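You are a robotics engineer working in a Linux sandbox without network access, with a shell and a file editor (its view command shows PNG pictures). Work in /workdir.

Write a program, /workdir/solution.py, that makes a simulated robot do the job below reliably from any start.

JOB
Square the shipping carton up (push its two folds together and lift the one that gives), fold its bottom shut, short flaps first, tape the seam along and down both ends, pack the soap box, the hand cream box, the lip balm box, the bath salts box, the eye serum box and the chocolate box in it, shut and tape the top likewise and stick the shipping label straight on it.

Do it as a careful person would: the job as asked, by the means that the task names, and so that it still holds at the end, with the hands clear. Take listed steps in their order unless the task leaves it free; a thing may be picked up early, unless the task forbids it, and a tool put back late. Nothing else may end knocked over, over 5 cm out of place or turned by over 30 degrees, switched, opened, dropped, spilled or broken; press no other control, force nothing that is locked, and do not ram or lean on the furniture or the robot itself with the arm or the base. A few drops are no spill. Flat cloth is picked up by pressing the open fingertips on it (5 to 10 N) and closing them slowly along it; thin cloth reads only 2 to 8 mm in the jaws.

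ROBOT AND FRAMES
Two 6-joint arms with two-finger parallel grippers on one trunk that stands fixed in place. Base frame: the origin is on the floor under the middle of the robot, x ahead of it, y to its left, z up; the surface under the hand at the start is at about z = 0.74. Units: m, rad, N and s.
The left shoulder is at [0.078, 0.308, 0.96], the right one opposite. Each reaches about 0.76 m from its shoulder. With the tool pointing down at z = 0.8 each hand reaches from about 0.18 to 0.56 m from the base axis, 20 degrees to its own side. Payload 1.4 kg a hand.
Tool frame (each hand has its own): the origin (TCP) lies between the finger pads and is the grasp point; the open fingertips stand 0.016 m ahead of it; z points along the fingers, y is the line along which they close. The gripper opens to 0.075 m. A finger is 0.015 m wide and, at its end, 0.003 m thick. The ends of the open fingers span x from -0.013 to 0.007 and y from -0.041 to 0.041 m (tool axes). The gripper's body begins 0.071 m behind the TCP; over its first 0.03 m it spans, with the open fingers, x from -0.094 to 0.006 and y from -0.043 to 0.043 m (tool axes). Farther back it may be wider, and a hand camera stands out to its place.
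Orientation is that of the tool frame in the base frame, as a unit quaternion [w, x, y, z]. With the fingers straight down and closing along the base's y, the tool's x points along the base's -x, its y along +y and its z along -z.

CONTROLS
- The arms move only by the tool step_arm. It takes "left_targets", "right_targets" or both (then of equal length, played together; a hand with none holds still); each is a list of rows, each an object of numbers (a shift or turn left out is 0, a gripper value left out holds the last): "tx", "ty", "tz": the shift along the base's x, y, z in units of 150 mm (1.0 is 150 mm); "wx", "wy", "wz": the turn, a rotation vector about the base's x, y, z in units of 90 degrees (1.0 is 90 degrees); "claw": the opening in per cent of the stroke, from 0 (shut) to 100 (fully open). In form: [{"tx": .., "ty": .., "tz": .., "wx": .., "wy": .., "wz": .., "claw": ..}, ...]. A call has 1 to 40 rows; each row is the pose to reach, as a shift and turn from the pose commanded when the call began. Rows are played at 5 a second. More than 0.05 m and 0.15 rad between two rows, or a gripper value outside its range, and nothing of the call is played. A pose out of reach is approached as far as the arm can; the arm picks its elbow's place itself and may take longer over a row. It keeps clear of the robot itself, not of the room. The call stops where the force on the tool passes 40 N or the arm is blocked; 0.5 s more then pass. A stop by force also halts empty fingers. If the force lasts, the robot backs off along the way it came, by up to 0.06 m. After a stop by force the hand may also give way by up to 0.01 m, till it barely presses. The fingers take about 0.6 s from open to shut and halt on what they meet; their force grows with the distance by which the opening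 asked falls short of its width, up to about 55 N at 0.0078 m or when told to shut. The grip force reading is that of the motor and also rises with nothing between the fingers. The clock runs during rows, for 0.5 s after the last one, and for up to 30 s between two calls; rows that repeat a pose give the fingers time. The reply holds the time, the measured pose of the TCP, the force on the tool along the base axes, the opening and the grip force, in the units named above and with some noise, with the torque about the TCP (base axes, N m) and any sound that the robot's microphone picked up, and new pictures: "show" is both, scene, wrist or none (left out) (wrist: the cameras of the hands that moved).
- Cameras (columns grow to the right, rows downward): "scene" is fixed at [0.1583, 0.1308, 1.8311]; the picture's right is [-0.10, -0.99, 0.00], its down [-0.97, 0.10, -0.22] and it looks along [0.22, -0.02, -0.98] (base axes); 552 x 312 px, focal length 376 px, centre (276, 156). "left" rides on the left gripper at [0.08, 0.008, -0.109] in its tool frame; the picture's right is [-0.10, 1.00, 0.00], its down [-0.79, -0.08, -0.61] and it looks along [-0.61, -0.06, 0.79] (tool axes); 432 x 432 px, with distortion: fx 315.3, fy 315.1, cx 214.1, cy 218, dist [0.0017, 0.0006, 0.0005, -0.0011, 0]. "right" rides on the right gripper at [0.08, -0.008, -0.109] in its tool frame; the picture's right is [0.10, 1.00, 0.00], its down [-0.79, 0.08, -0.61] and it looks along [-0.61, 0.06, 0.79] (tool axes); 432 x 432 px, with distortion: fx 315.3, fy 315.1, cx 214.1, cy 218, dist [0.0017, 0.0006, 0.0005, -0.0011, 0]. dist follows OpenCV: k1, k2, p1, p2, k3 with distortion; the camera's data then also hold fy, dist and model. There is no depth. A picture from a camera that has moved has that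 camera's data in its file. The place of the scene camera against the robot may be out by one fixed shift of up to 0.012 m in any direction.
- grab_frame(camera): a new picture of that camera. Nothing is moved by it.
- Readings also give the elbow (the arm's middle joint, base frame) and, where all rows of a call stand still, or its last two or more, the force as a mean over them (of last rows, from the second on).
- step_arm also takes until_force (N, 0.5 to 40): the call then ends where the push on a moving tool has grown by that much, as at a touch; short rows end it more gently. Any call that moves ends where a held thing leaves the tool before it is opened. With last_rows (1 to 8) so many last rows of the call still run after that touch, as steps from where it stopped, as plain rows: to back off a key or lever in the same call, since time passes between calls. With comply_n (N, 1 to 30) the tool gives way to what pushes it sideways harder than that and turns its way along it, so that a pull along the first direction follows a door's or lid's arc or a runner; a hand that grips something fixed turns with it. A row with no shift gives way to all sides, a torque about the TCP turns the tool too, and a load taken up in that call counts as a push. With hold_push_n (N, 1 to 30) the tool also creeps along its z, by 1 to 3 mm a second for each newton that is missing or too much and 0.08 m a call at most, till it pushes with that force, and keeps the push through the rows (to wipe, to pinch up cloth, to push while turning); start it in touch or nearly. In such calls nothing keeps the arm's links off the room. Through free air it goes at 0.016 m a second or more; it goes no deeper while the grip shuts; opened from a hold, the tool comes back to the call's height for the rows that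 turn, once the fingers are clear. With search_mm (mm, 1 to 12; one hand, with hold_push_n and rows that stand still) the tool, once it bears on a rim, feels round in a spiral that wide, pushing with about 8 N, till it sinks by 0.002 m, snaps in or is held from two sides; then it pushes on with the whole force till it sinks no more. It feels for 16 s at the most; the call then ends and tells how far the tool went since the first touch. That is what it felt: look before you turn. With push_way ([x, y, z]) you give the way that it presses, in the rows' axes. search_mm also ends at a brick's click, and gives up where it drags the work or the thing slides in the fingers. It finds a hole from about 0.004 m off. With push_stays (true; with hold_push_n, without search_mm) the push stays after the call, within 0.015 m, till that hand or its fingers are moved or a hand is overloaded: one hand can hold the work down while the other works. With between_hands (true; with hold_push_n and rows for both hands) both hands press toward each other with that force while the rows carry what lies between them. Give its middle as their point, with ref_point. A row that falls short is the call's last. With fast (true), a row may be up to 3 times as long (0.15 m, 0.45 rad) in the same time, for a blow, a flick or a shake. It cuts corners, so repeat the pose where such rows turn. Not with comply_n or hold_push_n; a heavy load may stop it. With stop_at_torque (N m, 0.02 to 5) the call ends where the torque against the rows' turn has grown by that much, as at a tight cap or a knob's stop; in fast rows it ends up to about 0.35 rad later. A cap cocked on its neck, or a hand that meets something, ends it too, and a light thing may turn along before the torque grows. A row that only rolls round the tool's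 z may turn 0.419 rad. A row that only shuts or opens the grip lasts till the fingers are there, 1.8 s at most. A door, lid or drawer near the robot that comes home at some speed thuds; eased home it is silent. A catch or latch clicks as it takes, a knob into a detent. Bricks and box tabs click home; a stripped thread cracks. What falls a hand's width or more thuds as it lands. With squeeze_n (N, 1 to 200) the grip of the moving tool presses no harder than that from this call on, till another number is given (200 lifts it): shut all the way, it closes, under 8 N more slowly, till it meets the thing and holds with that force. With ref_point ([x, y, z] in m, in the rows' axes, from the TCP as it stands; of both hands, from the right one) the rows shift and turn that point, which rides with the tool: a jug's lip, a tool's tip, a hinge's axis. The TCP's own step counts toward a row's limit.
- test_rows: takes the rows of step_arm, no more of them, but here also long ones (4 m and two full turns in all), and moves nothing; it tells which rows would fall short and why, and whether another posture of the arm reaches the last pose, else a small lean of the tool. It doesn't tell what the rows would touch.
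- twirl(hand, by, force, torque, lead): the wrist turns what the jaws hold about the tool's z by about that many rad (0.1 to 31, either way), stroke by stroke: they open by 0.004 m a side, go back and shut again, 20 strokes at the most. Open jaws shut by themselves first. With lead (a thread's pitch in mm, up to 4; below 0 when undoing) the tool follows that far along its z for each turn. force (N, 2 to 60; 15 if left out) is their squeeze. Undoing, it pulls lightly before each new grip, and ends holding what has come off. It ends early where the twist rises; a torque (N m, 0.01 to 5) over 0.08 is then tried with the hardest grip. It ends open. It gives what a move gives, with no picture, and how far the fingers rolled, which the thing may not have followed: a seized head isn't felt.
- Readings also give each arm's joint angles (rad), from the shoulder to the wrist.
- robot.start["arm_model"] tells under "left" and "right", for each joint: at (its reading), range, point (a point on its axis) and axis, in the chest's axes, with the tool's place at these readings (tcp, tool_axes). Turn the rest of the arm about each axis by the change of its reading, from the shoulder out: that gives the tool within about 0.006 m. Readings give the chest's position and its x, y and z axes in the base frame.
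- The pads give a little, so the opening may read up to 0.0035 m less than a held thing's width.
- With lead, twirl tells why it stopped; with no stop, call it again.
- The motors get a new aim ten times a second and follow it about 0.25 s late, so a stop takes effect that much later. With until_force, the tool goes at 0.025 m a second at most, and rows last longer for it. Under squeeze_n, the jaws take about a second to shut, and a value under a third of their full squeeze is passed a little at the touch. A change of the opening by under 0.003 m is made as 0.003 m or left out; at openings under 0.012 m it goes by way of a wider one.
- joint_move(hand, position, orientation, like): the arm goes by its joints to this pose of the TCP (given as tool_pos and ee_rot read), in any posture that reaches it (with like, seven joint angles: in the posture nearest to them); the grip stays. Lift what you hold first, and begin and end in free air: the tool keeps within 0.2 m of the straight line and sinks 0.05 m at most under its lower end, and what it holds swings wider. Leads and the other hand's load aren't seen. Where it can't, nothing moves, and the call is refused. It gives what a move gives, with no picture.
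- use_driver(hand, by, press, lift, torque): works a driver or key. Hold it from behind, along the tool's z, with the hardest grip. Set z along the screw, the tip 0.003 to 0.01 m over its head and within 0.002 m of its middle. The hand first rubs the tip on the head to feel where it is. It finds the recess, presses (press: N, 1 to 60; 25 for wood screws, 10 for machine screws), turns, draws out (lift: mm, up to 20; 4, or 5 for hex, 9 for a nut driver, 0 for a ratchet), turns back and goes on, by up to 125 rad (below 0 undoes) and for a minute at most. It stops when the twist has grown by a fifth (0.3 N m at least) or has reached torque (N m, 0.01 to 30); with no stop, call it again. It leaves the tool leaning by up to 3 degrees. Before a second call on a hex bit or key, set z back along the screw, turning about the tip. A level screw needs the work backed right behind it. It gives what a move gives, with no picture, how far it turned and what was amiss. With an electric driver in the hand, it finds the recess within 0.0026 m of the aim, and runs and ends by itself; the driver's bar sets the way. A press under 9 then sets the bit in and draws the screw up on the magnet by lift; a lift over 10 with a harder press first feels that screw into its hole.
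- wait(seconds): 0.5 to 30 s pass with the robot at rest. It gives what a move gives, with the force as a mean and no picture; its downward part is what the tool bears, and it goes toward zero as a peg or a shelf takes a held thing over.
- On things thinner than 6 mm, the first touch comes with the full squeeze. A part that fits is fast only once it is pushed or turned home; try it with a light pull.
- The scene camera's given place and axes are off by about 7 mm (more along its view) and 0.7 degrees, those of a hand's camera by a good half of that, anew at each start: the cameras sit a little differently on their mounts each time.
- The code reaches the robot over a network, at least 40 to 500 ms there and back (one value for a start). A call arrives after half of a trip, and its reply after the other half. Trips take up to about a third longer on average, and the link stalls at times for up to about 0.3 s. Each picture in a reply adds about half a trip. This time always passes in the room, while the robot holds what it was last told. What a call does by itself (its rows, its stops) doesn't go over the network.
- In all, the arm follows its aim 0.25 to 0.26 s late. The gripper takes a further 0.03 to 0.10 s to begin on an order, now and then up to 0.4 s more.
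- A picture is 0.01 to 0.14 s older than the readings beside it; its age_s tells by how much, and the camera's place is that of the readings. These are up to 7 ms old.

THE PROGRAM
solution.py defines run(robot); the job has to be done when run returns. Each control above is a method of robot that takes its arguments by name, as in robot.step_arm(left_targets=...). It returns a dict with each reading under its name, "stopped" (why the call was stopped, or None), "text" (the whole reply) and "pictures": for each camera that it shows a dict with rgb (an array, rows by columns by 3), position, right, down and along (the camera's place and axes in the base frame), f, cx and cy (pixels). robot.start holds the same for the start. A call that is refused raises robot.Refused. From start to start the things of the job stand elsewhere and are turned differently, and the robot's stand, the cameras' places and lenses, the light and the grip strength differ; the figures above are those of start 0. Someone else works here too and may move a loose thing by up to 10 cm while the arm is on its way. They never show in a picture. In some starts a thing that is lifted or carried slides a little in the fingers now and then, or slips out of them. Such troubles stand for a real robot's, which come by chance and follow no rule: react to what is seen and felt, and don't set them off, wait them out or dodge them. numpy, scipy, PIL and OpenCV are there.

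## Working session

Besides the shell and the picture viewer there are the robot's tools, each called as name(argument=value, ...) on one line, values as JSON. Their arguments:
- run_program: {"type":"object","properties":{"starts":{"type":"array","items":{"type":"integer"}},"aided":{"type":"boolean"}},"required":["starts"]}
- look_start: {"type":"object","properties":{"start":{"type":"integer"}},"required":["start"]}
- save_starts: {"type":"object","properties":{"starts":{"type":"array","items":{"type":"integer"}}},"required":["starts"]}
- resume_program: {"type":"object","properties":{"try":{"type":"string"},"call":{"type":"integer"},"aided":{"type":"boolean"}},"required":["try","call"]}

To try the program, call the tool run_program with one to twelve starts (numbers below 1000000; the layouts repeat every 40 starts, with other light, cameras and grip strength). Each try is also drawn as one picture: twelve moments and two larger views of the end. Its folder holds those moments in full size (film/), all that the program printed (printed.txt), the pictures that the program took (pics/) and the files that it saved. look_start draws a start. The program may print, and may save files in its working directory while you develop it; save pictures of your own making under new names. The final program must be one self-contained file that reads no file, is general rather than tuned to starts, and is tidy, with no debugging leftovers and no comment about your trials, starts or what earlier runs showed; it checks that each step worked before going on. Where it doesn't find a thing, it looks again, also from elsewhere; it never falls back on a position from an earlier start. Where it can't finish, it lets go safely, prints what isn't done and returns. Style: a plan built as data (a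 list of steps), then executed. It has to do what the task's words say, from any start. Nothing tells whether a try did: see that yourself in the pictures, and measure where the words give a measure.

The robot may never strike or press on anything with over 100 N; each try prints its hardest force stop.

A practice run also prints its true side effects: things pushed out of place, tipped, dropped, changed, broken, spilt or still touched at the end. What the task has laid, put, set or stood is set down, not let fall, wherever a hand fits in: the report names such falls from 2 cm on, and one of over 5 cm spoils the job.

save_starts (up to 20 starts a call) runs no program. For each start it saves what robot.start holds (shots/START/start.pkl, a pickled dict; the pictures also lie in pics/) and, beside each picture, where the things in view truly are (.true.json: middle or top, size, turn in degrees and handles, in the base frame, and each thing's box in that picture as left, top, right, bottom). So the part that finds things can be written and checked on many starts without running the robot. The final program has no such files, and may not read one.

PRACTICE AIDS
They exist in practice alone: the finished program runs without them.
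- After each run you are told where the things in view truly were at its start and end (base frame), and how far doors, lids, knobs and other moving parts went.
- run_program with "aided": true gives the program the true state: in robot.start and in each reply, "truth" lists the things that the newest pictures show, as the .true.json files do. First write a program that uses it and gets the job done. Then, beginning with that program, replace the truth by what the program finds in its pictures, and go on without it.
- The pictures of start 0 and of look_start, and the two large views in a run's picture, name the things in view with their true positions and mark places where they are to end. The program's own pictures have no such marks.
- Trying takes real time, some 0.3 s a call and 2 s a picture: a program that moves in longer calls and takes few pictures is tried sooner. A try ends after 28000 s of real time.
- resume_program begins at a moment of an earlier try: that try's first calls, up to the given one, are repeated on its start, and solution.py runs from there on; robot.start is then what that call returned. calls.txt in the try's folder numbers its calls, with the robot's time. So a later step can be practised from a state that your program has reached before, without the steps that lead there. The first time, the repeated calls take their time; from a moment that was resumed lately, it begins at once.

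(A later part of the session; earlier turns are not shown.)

```bash
cd /workdir; wc -l src/*.py; cat src/a_base.py src/b_rig.py
```

```text
  108 src/a_base.py
  304 src/b_rig.py
  227 src/c_vision.py
  167 src/d_things.py
  128 src/e_job.py
  249 src/f_fold.py
  195 src/g_tape.py
   50 src/h_turn.py
  165 src/i_pack.py
  123 src/j_label.py
   73 src/y_plan.py
   79 src/z_dev.py
 1868 total
"""Make up a shipping carton, pack it, tape it and label it, with two arms.

The arms' readings are off by some degrees, so the program first calibrates each arm
against the flat carton and then plans in true coordinates.  The joints are springs of
known stiffness: a force is exerted by commanding a pose beyond the one to stand at.
Things are found by fitting their known shapes to the hand cameras' pictures.

Lengths are in metres, forces in newtons, joint angles in radians, all other angles in degrees.
"""
import itertools
import math
from collections import namedtuple

import cv2
import numpy as np
from scipy.optimize import least_squares
from scipy.spatial.transform import Rotation

HANDS = ("left", "right")
SIDE = {"left": 1, "right": -1}
TABLE = 0.74


class Trouble(Exception):
    """A step did not go as it should."""


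# ---------------------------------------------------------------- geometry

def V(*values):
    return np.array(values, float)


def unit(v):
    return v / (np.linalg.norm(v) + 1e-12)


def cosd(angle):
    return math.cos(math.radians(angle))


def sind(angle):
    return math.sin(math.radians(angle))


def wrap(angle, period=360):
    return (angle + period / 2) % period - period / 2


def mix(a, b, share):
    return a + (b - a) * share


def ramp(x, zero, one):
    return np.clip((x - zero) / (one - zero), 0, 1)


def rotation(vector):
    return cv2.Rodrigues(np.array(vector, float))[0]


def rotation_vector(R):
    return Rotation.from_matrix(R).as_rotvec()


def Rx(angle):
    return rotation((math.radians(angle), 0, 0))


def Ry(angle):
    return rotation((0, math.radians(angle), 0))


def Rz(angle):
    return rotation((0, 0, math.radians(angle)))


def frame(z, y):
    """Axes with this z, and with y as near to the given one as can be."""
    z = unit(z)
    y = unit(y - z * (y @ z))
    return np.stack([np.cross(y, z), y, z], 1)


ZERO, UP = V(0, 0, 0), V(0, 0, 1)
DOWN = Ry(180)


class Place(namedtuple("Place", "x y yaw raised", defaults=[0.0])):
    """Where a thing stands; called with a point in the thing's own axes, it gives that point."""

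    def __call__(self, x=0.0, y=0.0, z=0.0):
        return self.carry(V(x, y, z))

    @property
    def axes(self):
        return Rz(self.yaw)

    def carry(self, points):
        return points @ self.axes.T + V(self.x, self.y, self.raised)

    def towards(self, other, share):
        return Place(*mix(V(*self), V(*other), share))

    def distance(self, other):
        return math.hypot(self.x - other.x, self.y - other.y)


# ---------------------------------------------------------------- the arms

SHOULDER_OUT, UPPER_ARM, FOREARM, ELBOW_ZERO = 0.02, 0.264, 0.2523, -0.240
WRIST, TOOL_AHEAD, TOOL_ASIDE = 0.074, 0.1664, 0.044
LOWEST = V(-2.571, -1.524, 0.5, -1.524, 0.047, -2.047)
HIGHEST = V(3.007, 2.047, 3.042, 1.524, 3.095, 2.047)
STIFFNESS = V(80, 80, 80, 10, 10, 10)
TIP = V(0, 0, 0.016)
STROKE = 0.075
CAMERA_EDGE = np.array([(0.1, y, z) for y in (-0.02, 0.02) for z in (-0.1, -0.135)])
HOME = V(0.55, -0.55, 1.85, 1.5, 1.57, 0)
AHEAD = V(0, 0.15, 1.8, 1.19, 1.57, 0)
# How far the joint zeros, the base (shift, turn) and the camera (shift, turn) may be off.
ERROR_SPREAD = np.repeat([0.014, 0.05, 0.015, 0.006, 0.005, 0.006], 3)


class Aim(namedtuple("Aim", "position R ref wrench claw")):
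    """A pose of the TCP, the tool point that matters, the wrench to exert, and the opening."""

    @property
    def point(self):
        return self.position + self.R @ self.ref

    def shifted(self, by):
        return self._replace(position=self.position + by)

    def towards(self, other, share):
        R = rotation(rotation_vector(other.R @ self.R.T) * share) @ self.R
        point = mix(self.position + self.R @ other.ref, other.point, share)
        return other._replace(position=point - R @ other.ref, R=R, wrench=mix(self.wrench, other.wrench, share))


def aim(point, R, force=ZERO, ref=TIP, claw=None):
    """The tool point ref stands at this point and pushes with this force."""
    return Aim(point - R @ ref, R, ref, np.r_[force, np.cross(R @ ref, force)], claw)


def clear_of_shelf(target):
    """The same aim, pitched back as far as the camera needs to miss the shelf that carries the arms."""
    point, R = target.point, target.R
    for _ in range(40):
        corners = point + (CAMERA_EDGE - target.ref) @ R.T
        if not ((corners[:, 0] < 0.19) & (corners[:, 2] < 0.905)).any():
            break
        R = Ry(1) @ R
    return target._replace(position=point - R @ target.ref, R=R)


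class Arm:
    """One arm's geometry, and how far its readings are off."""

    def __init__(self, name):
        self.name, self.side = name, SIDE[name]
        self.base = V(0.06, 0.3 * self.side, 0.9602)
        self.error = np.zeros(len(ERROR_SPREAD))
        self.camera = V(0.08, 0.008 * self.side, -0.109)
        self.sight = unit(V(-0.33, 0, 0.94))
        self.shade = None

    def chain(self, q):
        """The pose that these readings claim, and each joint's axis with a point on it."""
        heading, bend, roll = -self.side * q[0], self.side * (q[4] - math.pi / 2), -self.side * q[5]
        out = V(math.cos(heading), math.sin(heading), 0)
        across = V(-out[1], out[0], 0)

        def link(angle):
            return math.sin(angle) * out + math.cos(angle) * UP

        shoulder = self.base + SHOULDER_OUT * out
        elbow = shoulder + UPPER_ARM * link(q[1])
        wrist = elbow + FOREARM * link(q[1] + q[2] + ELBOW_ZERO)
        pitch = q[1] + q[2] + q[3]
        hand = wrist + WRIST * link(pitch)
        x0 = link(pitch + math.pi / 2)
        z = math.cos(bend) * link(pitch) + math.sin(bend) * across
        y0 = math.cos(bend) * across - math.sin(bend) * link(pitch)
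        x, y = math.cos(roll) * x0 + math.sin(roll) * y0, math.cos(roll) * y0 - math.sin(roll) * x0
        axes = [-self.side * UP, across, across, across, -self.side * x0, -self.side * z]
        points = [self.base, shoulder, elbow, wrist, hand, hand]
        return hand + TOOL_AHEAD * z + TOOL_ASIDE * x, np.array([x, y, z]).T, np.array(axes), np.array(points)

    def jacobian(self, q, ref=ZERO):
        p, R, axes, points = self.chain(q + self.error[:6])
        return np.vstack([np.cross(axes, p + R @ ref - points).T, axes.T])

    def pose(self, q, error=None):
        """Where the tool truly is at these readings."""
        error = self.error if error is None else error
        p, R = self.chain(q + error[:6])[:2]
        turn = rotation(error[9:12])
        return self.base + error[6:9] + turn @ (p - self.base), turn @ R

    def joints(self, p, R):
        """The readings at which the tool truly has this pose, whatever the joints' limits."""
        turn = rotation(self.error[9:12]).T
        R = turn @ R
        x, z = R[:, 0], R[:, 2]
        hand = turn @ (p - self.base - self.error[6:9]) - TOOL_AHEAD * z - TOOL_ASIDE * x
        heading = math.atan2(hand[1], hand[0])
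        out = V(math.cos(heading), math.sin(heading), 0)
        bend = math.asin(np.clip(z @ V(-out[1], out[0], 0), -1, 1))
        pitch = (math.atan2(z @ out, z[2]) + 1.14) % (2 * math.pi) - 1.14
        x0 = math.cos(pitch) * out - math.sin(pitch) * UP
        roll = math.atan2(x @ np.cross(z, x0), x @ x0)
        r, h = hand @ out - SHOULDER_OUT - WRIST * math.sin(pitch), hand[2] - WRIST * math.cos(pitch)
        elbow = math.acos(np.clip((r * r + h * h - UPPER_ARM ** 2 - FOREARM ** 2) / (2 * UPPER_ARM * FOREARM), -1, 1))
        q1 = math.atan2(r, h) - math.atan2(FOREARM * math.sin(elbow), UPPER_ARM + FOREARM * math.cos(elbow))
        q2 = elbow - ELBOW_ZERO
        return V(-self.side * heading, q1, q2, pitch - q1 - q2, math.pi / 2 + self.side * bend,
                 -self.side * roll) - self.error[:6]

    def margin(self, target):
        """How far the joints are from their limits at this aim."""
        q = self.joints(target.position, target.R)
        return min((q - LOWEST).min(), (HIGHEST - q).min())

    def solve(self, target):
        """Readings to stand at and to command.  Where a joint or the room runs out, the tool's lean gives way."""
        target = clear_of_shelf(target)
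        q = self.joints(target.position, target.R)
        spring = self.jacobian(np.clip(q, LOWEST, HIGHEST)).T @ target.wrench / STIFFNESS
        low, high = np.maximum(LOWEST, LOWEST - spring), np.minimum(HIGHEST, HIGHEST - spring)
        if ((q < low) | (q > high)).any():
            weights = V(1, 1, 1, 0.025, 0.025, 0.025)

            def misses(at):
                p, R = self.pose(at)
                return weights * np.r_[p + R @ target.ref - target.point, rotation_vector(R @ target.R.T)]

            q = least_squares(misses, np.clip(q, low + 0.001, high - 0.001), bounds=(low, high), ftol=1e-5, max_nfev=30,
                              jac=lambda at: weights[:, None] * self.jacobian(at, target.ref)).x
        return q, q + spring

    def gaze(self, eye, target, roll=0):
        """An aim with the camera near eye, the target in its clear view, and the wrist so rolled."""
        def misses(q):
            p, R = self.pose(q)
            camera = p + R @ self.camera
            return np.r_[camera - eye, unit(target - camera) - R @ self.sight, 0.05 * (q[5] - math.radians(roll))]

        first = V(-self.side * math.atan2(*(target - self.base)[1::-1]), 0, 1.6, 1.2, 1.57, math.radians(roll))
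        q = least_squares(misses, np.clip(first, LOWEST + 0.01, HIGHEST - 0.01), bounds=(LOWEST, HIGHEST), ftol=1e-4).x
        return aim(*self.pose(q), ref=ZERO, claw=STROKE)


class Rig:
    """The robot, moved in true coordinates."""

    def __init__(self, robot):
        self.robot, self.reading = robot, dict(robot.start)
        self.arms = {hand: Arm(hand) for hand in HANDS}
        self.aims, self.commanded = {}, {}
        self.heard, self.adrift = "", False
        for hand in HANDS:
            self.forget(hand)

    def take(self, reply):
        self.reading.update(reply)
        self.heard += " ".join(line for line in reply["text"].split("\n") if "heard" in line)
        return reply

    def read_pose(self, hand):
        w, x, y, z = self.reading[hand + "_ee_rot"]
        return V(*self.reading[hand + "_tool_pos"]), Rotation.from_quat([x, y, z, w]).as_matrix()

    def q(self, hand):
        return np.delete(self.reading[hand + "_joint angles"], 2)

    def pose(self, hand):
        return self.arms[hand].pose(self.q(hand))

    def point(self, hand, ref=TIP):
        p, R = self.pose(hand)
        return p + R @ ref

    def opening(self, hand):
        return self.reading[hand + "_opening"]

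    def forget(self, hand):
        """Take the hand to be commanded to where it is, as it is after a stop."""
        self.commanded[hand] = self.read_pose(hand)
        self.aims[hand] = aim(*self.pose(hand), ref=ZERO)

    def resume(self):
        """After a stop the commands are known only roughly: give them anew, once the hands are in free air."""
        for hand in HANDS:
            p, R = self.commanded[hand]
            x, y, z, w = Rotation.from_matrix(R).as_quat().tolist()
            self.take(self.robot.joint_move(hand=hand, position=p.tolist(), orientation=[w, x, y, z],
                                            like=list(self.reading[hand + "_joint angles"])))
        self.adrift = False

    def play(self, paths, **options):
        """Play one aim a row for each hand.  Returns why the robot stopped, if it did."""
        poses = {hand: [self.commanded[hand] + (self.aims[hand],)] for hand in paths}
        for targets in zip(*paths.values()):
            new = {hand: self.arms[hand].chain(self.arms[hand].solve(target)[1])[:2] + (target,)
                   for hand, target in zip(paths, targets)}
            legs = {hand: (poses[hand][-1], new[hand][0] - poses[hand][-1][0],
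                           rotation_vector(new[hand][1] @ poses[hand][-1][1].T)) for hand in paths}
            count = max(max(1, math.ceil(np.linalg.norm(shift) / 0.048), math.ceil(np.linalg.norm(turn) / 0.145))
                        for _, shift, turn in legs.values())
            for hand, ((p, R, _), shift, turn) in legs.items():
                poses[hand] += [(p + shift * k / count, rotation(turn * k / count) @ R, new[hand][2])
                                for k in range(1, count + 1)]
        for first, last in calls([sum(np.linalg.norm(pose[2].wrench) for pose in row) for row in zip(*poses.values())]):
            rows = {hand + "_targets": [self.row(hand, *pose) for pose in poses[hand][first:last + 1]] for hand in paths}
            reply = self.take(self.robot.step_arm(**rows, **options))
            if reply["stopped"] or "out of reach" in reply["text"]:
                self.adrift = True
                for hand in HANDS:
                    self.forget(hand)
                return reply["stopped"] or "out of reach"
            for hand in paths:
                p, R, target = poses[hand][last]
                self.commanded[hand], self.aims[hand] = (p, R), target._replace(claw=None)
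        return None

    def row(self, hand, p, R, target):
        p0, R0 = self.commanded[hand]
        values = np.r_[(p - p0) / 0.15, rotation_vector(R @ R0.T) / (math.pi / 2)]
        row = dict(zip(("tx", "ty", "tz", "wx", "wy", "wz"), map(float, values)))
        if target.claw is not None:
            row["claw"] = float(np.clip(100 * target.claw / STROKE, 0, 100))
        return row

    def move(self, *stages, step=0.012, may_stop=False, **options):
        """Take the hands in straight lines through stages: dicts of an aim for each hand.

        A stage may set its own "step" (metres a row) and "hold" (rows to stay there).
        """
        hands = [hand for hand in HANDS if any(hand in stage for stage in stages)]
        now, paths = dict(self.aims), {hand: [] for hand in hands}
        for stage in stages:
            goal = {hand: stage.get(hand, now[hand]) for hand in hands}
            count = max(rows_between(now[hand], goal[hand], stage.get("step", step)) for hand in hands)
            for hand in hands:
                paths[hand] += [now[hand].towards(goal[hand], k / count) for k in range(1, count + 1)]
                paths[hand] += [goal[hand]] * stage.get("hold", 0)
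            now.update(goal)
        stopped = self.play(paths, **options)
        if stopped and not may_stop:
            raise Trouble(f"the move was stopped: {stopped}")
        return stopped

    def go(self, hand, *targets, **options):
        return self.move(*({hand: target} for target in targets), **options)

    def swing(self, **goals):
        """Take the hands through free air by turning their joints evenly."""
        ends = {hand: [self.arms[hand].solve(target)[0] for target in (self.aims[hand], goal)]
                for hand, goal in goals.items()}
        count = max(1 + int(np.abs(last - first).max() / 0.09) for first, last in ends.values())
        paths = {}
        for hand, goal in goals.items():
            paths[hand] = []
            for share in np.arange(1, count) / count:
                p, R = self.arms[hand].pose(mix(*ends[hand], share))
                paths[hand].append(self.aims[hand].towards(goal, share)._replace(position=p, R=R))
            paths[hand].append(goal)
        stopped = self.play(paths)
        if stopped:
            raise Trouble(f"the move was stopped: {stopped}")
        if self.adrift:
            self.resume()

    def grip(self, hand, opening, **options):
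        self.move({hand: self.aims[hand]._replace(claw=opening), "hold": 2}, **options)

    def settle(self, **targets):
        """Correct the commands by what the hands trail, so that they stand at these aims, unless something holds them off."""
        for _ in range(2):
            misses = {hand: target.point - self.point(hand, target.ref) for hand, target in targets.items()}
            if 0.0015 < max(map(np.linalg.norm, misses.values())) < 0.01:
                self.move({hand: self.aims[hand].shifted(miss) for hand, miss in misses.items()})

    def wait(self, seconds):
        self.take(self.robot.wait(seconds=seconds))

    def home(self, hand):
        return aim(*self.arms[hand].pose(HOME), ref=ZERO, claw=STROKE)

    def view(self, hand):
        picture = self.take(self.robot.grab_frame(camera=hand))["pictures"][hand]
        return View(picture, self.arms[hand], self.q(hand), self.read_pose(hand))


def calls(loads):
    """First and last row of each call.  A call that ends under a heavy load counts as blocked, so cut at light ones."""
    first = 1
    while first < len(loads):
        last = len(loads) - 1
        if last - first >= 40:
            last = min(range(first + 39, first + 9, -1), key=lambda row: max(loads[row], 8))
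        yield first, last
        first = last + 1


def rows_between(a, b, step):
    way = np.linalg.norm(b.point - a.position - a.R @ b.ref)
    turn = np.linalg.norm(rotation_vector(b.R @ a.R.T))
    return max(1, math.ceil(way / step), math.ceil(turn / 0.12), math.ceil(np.linalg.norm((b.wrench - a.wrench)[:3]) / 4))
```

```bash
cd /workdir; cat src/y_plan.py src/e_job.py; cat dev/s.sh
```

```text
# ---------------------------------------------------------------- the plan

Step = namedtuple("Step", "name action check arguments", defaults=(None, ()))
TRIES = 3
PLAN = [
    Step("calibrate the arms", calibrate),
    Step("find the things", take_stock),
    Step("clear the spot to work at", clear_spot),
    Step("square the carton up", square_up, is_square),
    Step("stand it bottom up", stand_up, ready_to_fold),
    Step("fold the short bottom flaps", fold_short_flaps),
    Step("fold the long bottom flaps", fold_long_flaps),
    Step("turn the tape gun round", turn_gun),
    Step("take the tape gun", take_gun),
    Step("set the carton right", set_carton, arguments=(0,)),
    Step("tape the bottom from one end", tape_end),
    Step("turn the carton round", set_carton, arguments=(1,)),
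    Step("tape the bottom from the other end", tape_end),
    Step("lay the tape gun down", park_gun),
    Step("turn the carton over", turn_over),
    Step("spread the short top flaps", spread_short_flaps, short_flaps_spread),
    *(Step(f"pack the {box.name}", pack, is_packed, (box,)) for box in BOXES),
    Step("fold the short top flaps", fold_short_flaps),
    Step("fold the long top flaps", fold_long_flaps),
    Step("take the tape gun", take_gun),
    Step("set the carton right", set_carton, arguments=(1,)),
    Step("tape the top from one end", tape_end),
    Step("turn the carton round", set_carton, arguments=(2,)),
    Step("tape the top from the other end", tape_end),
    Step("lay the tape gun down", park_gun),
    Step("put the tape gun back", restore_gun),
    Step("take the label", take_label, holds_label),
    Step("lay the label on the carton", lay_label),
    Step("press the label down", press_label, is_labelled),
    Step("take the hands away", stand_clear),
]


def back_off(job):
    """Lift the hands straight up, out of whatever they were doing."""
    rig = job.rig
    lifts = {}
    for hand in HANDS:
        p, R = rig.pose(hand)
        lifts[hand] = aim(V(p[0], p[1] + 0.03 * SIDE[hand], max(p[2], job.hinge + 0.11)), R, ref=ZERO)
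    rig.move(lifts, step=0.02, may_stop=True)


def attempt(job, step):
    """Do a step until its check holds.  Returns what went wrong last, or None."""
    reason = None
    for _ in range(TRIES):
        try:
            if reason:
                back_off(job)
            step.action(job, *step.arguments)
            if step.check is None or step.check(job, *step.arguments):
                return None
            reason = "its check failed"
        except (Trouble, job.rig.robot.Refused) as trouble:
            reason = str(trouble)
        print(f"{step.name}: {reason}")
    return reason


def run(robot):
    job = Job(robot)
    for number, step in enumerate(PLAN):
        if attempt(job, step):
            back_off(job)
            print("Not done: " + "; ".join(later.name for later in PLAN[number:]))
            return
    print("Done.")
# ---------------------------------------------------------------- looking over the bench

# Camera places and wrist rolls that together tell an arm's errors apart; y is for the left arm.
CALIBRATION_VIEWS = [((0.30, 0.28, 1.08), 35), ((0.46, 0.35, 1.10), 100), ((0.45, 0.35, 1.03), -100),
                     ((0.24, 0.43, 1.08), -100), ((0.20, 0.21, 1.21), -100)]
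BOX_REGION, GUN_REGION = (0.15, 0.78, 0.05, 0.66), (0.15, 0.7, -0.6, 0.0)


class Job:
    """The robot, and what is known of the things."""

    def __init__(self, robot):
        self.rig = Rig(robot)
        self.flat = self.carton = self.label = self.gun = self.gun_home = self.spot = self.bench = self.grasp = self.hold = None
        self.hinge, self.turns = HINGE_BOTTOM_UP, 0
        self.boxes = {}


class Grasp(namedtuple("Grasp", "axes at level")):
    """The tool's axes and TCP in a thing's own axes, and the height of their origin when it lies on the table."""

    def aim(self, point, axes, ref=ZERO, force=ZERO, weight=GUN_WEIGHT):
        """The thing has these axes, and its point ref stands at this point and pushes with this force."""
        target = aim(point, axes @ self.axes, force, self.axes.T @ (ref - self.at))
        return target._replace(wrench=target.wrench + weight * np.r_[UP, np.cross(axes @ (GUN_MIDDLE - self.at), UP)])

    def lying(self, place, up=0, weight=0):
        return self.aim(place(*self.at) + (self.level + up) * UP, place.axes, self.at, weight=weight)


def look(rig, **gazes):
    """A picture from each hand, given its camera's place, what to look at, and the wrist's roll."""
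    rig.swing(**{hand: rig.arms[hand].gaze(*gaze) for hand, gaze in gazes.items()})
    return [rig.view(hand) for hand in gazes]


def mirrored(hand, point):
    return V(point[0], SIDE[hand] * point[1], point[2])


def around(place, reach):
    return place.x - reach, place.x + reach, place.y - reach, place.y + reach


def found(fit, count, share=0.6):
    return fit.count >= count and fit.share >= share


def look_for_flat(job):
    rig = job.rig
    rig.swing(**{hand: rig.home(hand) for hand in HANDS})
    views = [rig.view(hand) for hand in HANDS]
    for y in (0.1, -0.15, None):
        fit = find_flat(views)
        if found(fit, 30, 0.12):
            job.flat = Place(fit.x[0], fit.x[1], wrap(fit.x[2], 180))
            return views
        if y is not None:
            views = look(rig, **{hand: (mirrored(hand, (0.28, 0.25, 1.15)), V(0.42, y, TABLE)) for hand in HANDS})
    raise Trouble("the flat carton is not to be seen")


def calibrate(job):
    views = look_for_flat(job)
    for stations in zip(CALIBRATION_VIEWS, CALIBRATION_VIEWS[::-1]):
        views += look(job.rig, **{hand: (mirrored(hand, eye), job.flat(z=TABLE), roll)
                                  for hand, (eye, roll) in zip(HANDS, stations)})
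    fit = fit_arms(views, job.flat)
    if not found(fit, 500, 0.85):
        raise Trouble("the views of the flat carton do not agree")
    job.flat = Place(*fit.x[:3])


def take_stock(job):
    """Find the boxes, the tape gun and the label, and choose where to work."""
    middle, left, right = job.flat(0.02, 0, TABLE), [], []
    for back, aside, ahead in ((0.2, 0, -0.07), (0.17, -0.1, 0.08), (0.25, 0.08, 0), (0.1, 0, 0.12), (0.2, -0.05, -0.15)):
        targets = {"left": middle + V(ahead, 0.33, 0), "right": middle + V(ahead / 2 - 0.02, -0.37, 0.03)}
        views = look(job.rig, **{hand: (target + V(ahead / -2 - back, SIDE[hand] * aside, 0.36), target)
                                 for hand, target in targets.items()})
        left.append(views[0])
        right.append(views[1])
        if len(left) < 2:
            continue
        boxes = {box.name: find_box(left, box, BOX_REGION) for box in BOXES}
        gun, label = find_gun(right, GUN_REGION), find_label(right, GUN_REGION)
        if all(found(fit, 30) for fit in (*boxes.values(), gun, label)):
            break
    else:
        raise Trouble("not all the things are to be seen")
    job.boxes = {name: Place(*fit.x[:2], wrap(fit.x[2], 180)) for name, fit in boxes.items()}
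    job.gun = job.gun_home = Place(*gun.x)
    job.label = Place(*label.x)
    xs, ys, _, _ = np.transpose(list(job.boxes.values()))
    job.bench = max(xs.min(), 0.31), xs.max(), max(ys.max(), min(ys.mean() + 0.17, 0.5))
    nearest = min(place.y for place in job.boxes.values() if place.x < 0.55)
    job.spot = Place(0.412, np.clip(max(nearest - 0.245, job.gun.y + 0.29), 0.035, 0.095), 15)


def look_at_carton(job, flaps=None, hands=HANDS):
    """Find the carton anew.  Each flap may lean as flaps tells, or still about as it did."""
    old, views = job.carton, []
    leans = [[new, mix(was, new, 0.25)][:1 + (abs(new - was) > 20)] for was, new in zip(old.flaps, flaps or old.flaps)]
    guesses = [old._replace(flaps=guess) for guess in itertools.product(*leans)]
    for back, aside, height, roll in ((0.17, 0.21, 0.33, -60), (0.1, 0.26, 0.27, -35), (0.21, 0.17, 0.39, -50)):
        target = old.place(z=job.hinge - 0.04)
        views += look(job.rig, **{hand: (target + mirrored(hand, (-back, aside, height)), target, roll) for hand in hands})
        if len(views) < 2:
            continue
        for far in (False, True):
            fits = [find_carton(views, job.hinge, guess, far) for guess in guesses]
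            fit = max(fits, key=lambda fit: fit.share + 0.08 * (fit is fits[0]))
            if found(fit, 120, 0.62):
                job.carton = Carton(Place(*fit.x[:2], wrap(fit.x[2], 180)), fit.x[3], tuple(fit.x[4:]), old.lying)
                return views
    raise Trouble("the carton does not stand as it should")


def watch_carton(job):
    """Follow the carton with the right camera, while the left hand is at work."""
    target = job.spot(0, -0.03, job.hinge - 0.04)
    fit = find_carton(look(job.rig, right=(target + V(-0.14, -0.27, 0.33), target, -50)), job.hinge, job.carton)
    if found(fit, 70, 0.62):
        job.carton = job.carton._replace(place=Place(*fit.x[:3]))
    else:
        look_at_carton(job, hands=["right"])


#!/bin/bash
# s.sh RUN_START FROMSTEP [count]: compact trace from a step on
r=${1%_*}; st=${1#*_}; d=/workdir/runs/$(printf %03d $r)_start$st
sed 's/label\[[^]]*\] y[-0-9.]* t0//; s/feeder\[[^]]*\] y[-0-9.]* t0//; s/ in\[[^]]*\]//; s/ [BLR]w[89][0-9.]*//g; s/ op0//g; s/ op75//g; s/ r[01] / /g; s/  */ /g; s/\[ /[/g; s/ \]/]/g' $d/trace.txt | ( [ -z "$B" ] && sed 's/ [FLRB]b[-0-9.]*//g' || sed 's/ [FLRB]t[-0-9.]*//g' ) | ( [ -z "$X" ] && sed -E 's/ (soap|hand|lip|bath|eye|chocolate)\[[^]]*\] y[-0-9.]* t[0-9]*//g' || cat ) | ( [ -z "$F" ] && grep -v "^ fit" || cat ) | awk -v k="$2" '$1=="====" && $2==k {on=1} on' | cut -c1-${W:-190} | tail -n +${4:-1} | head -${3:-40}
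```

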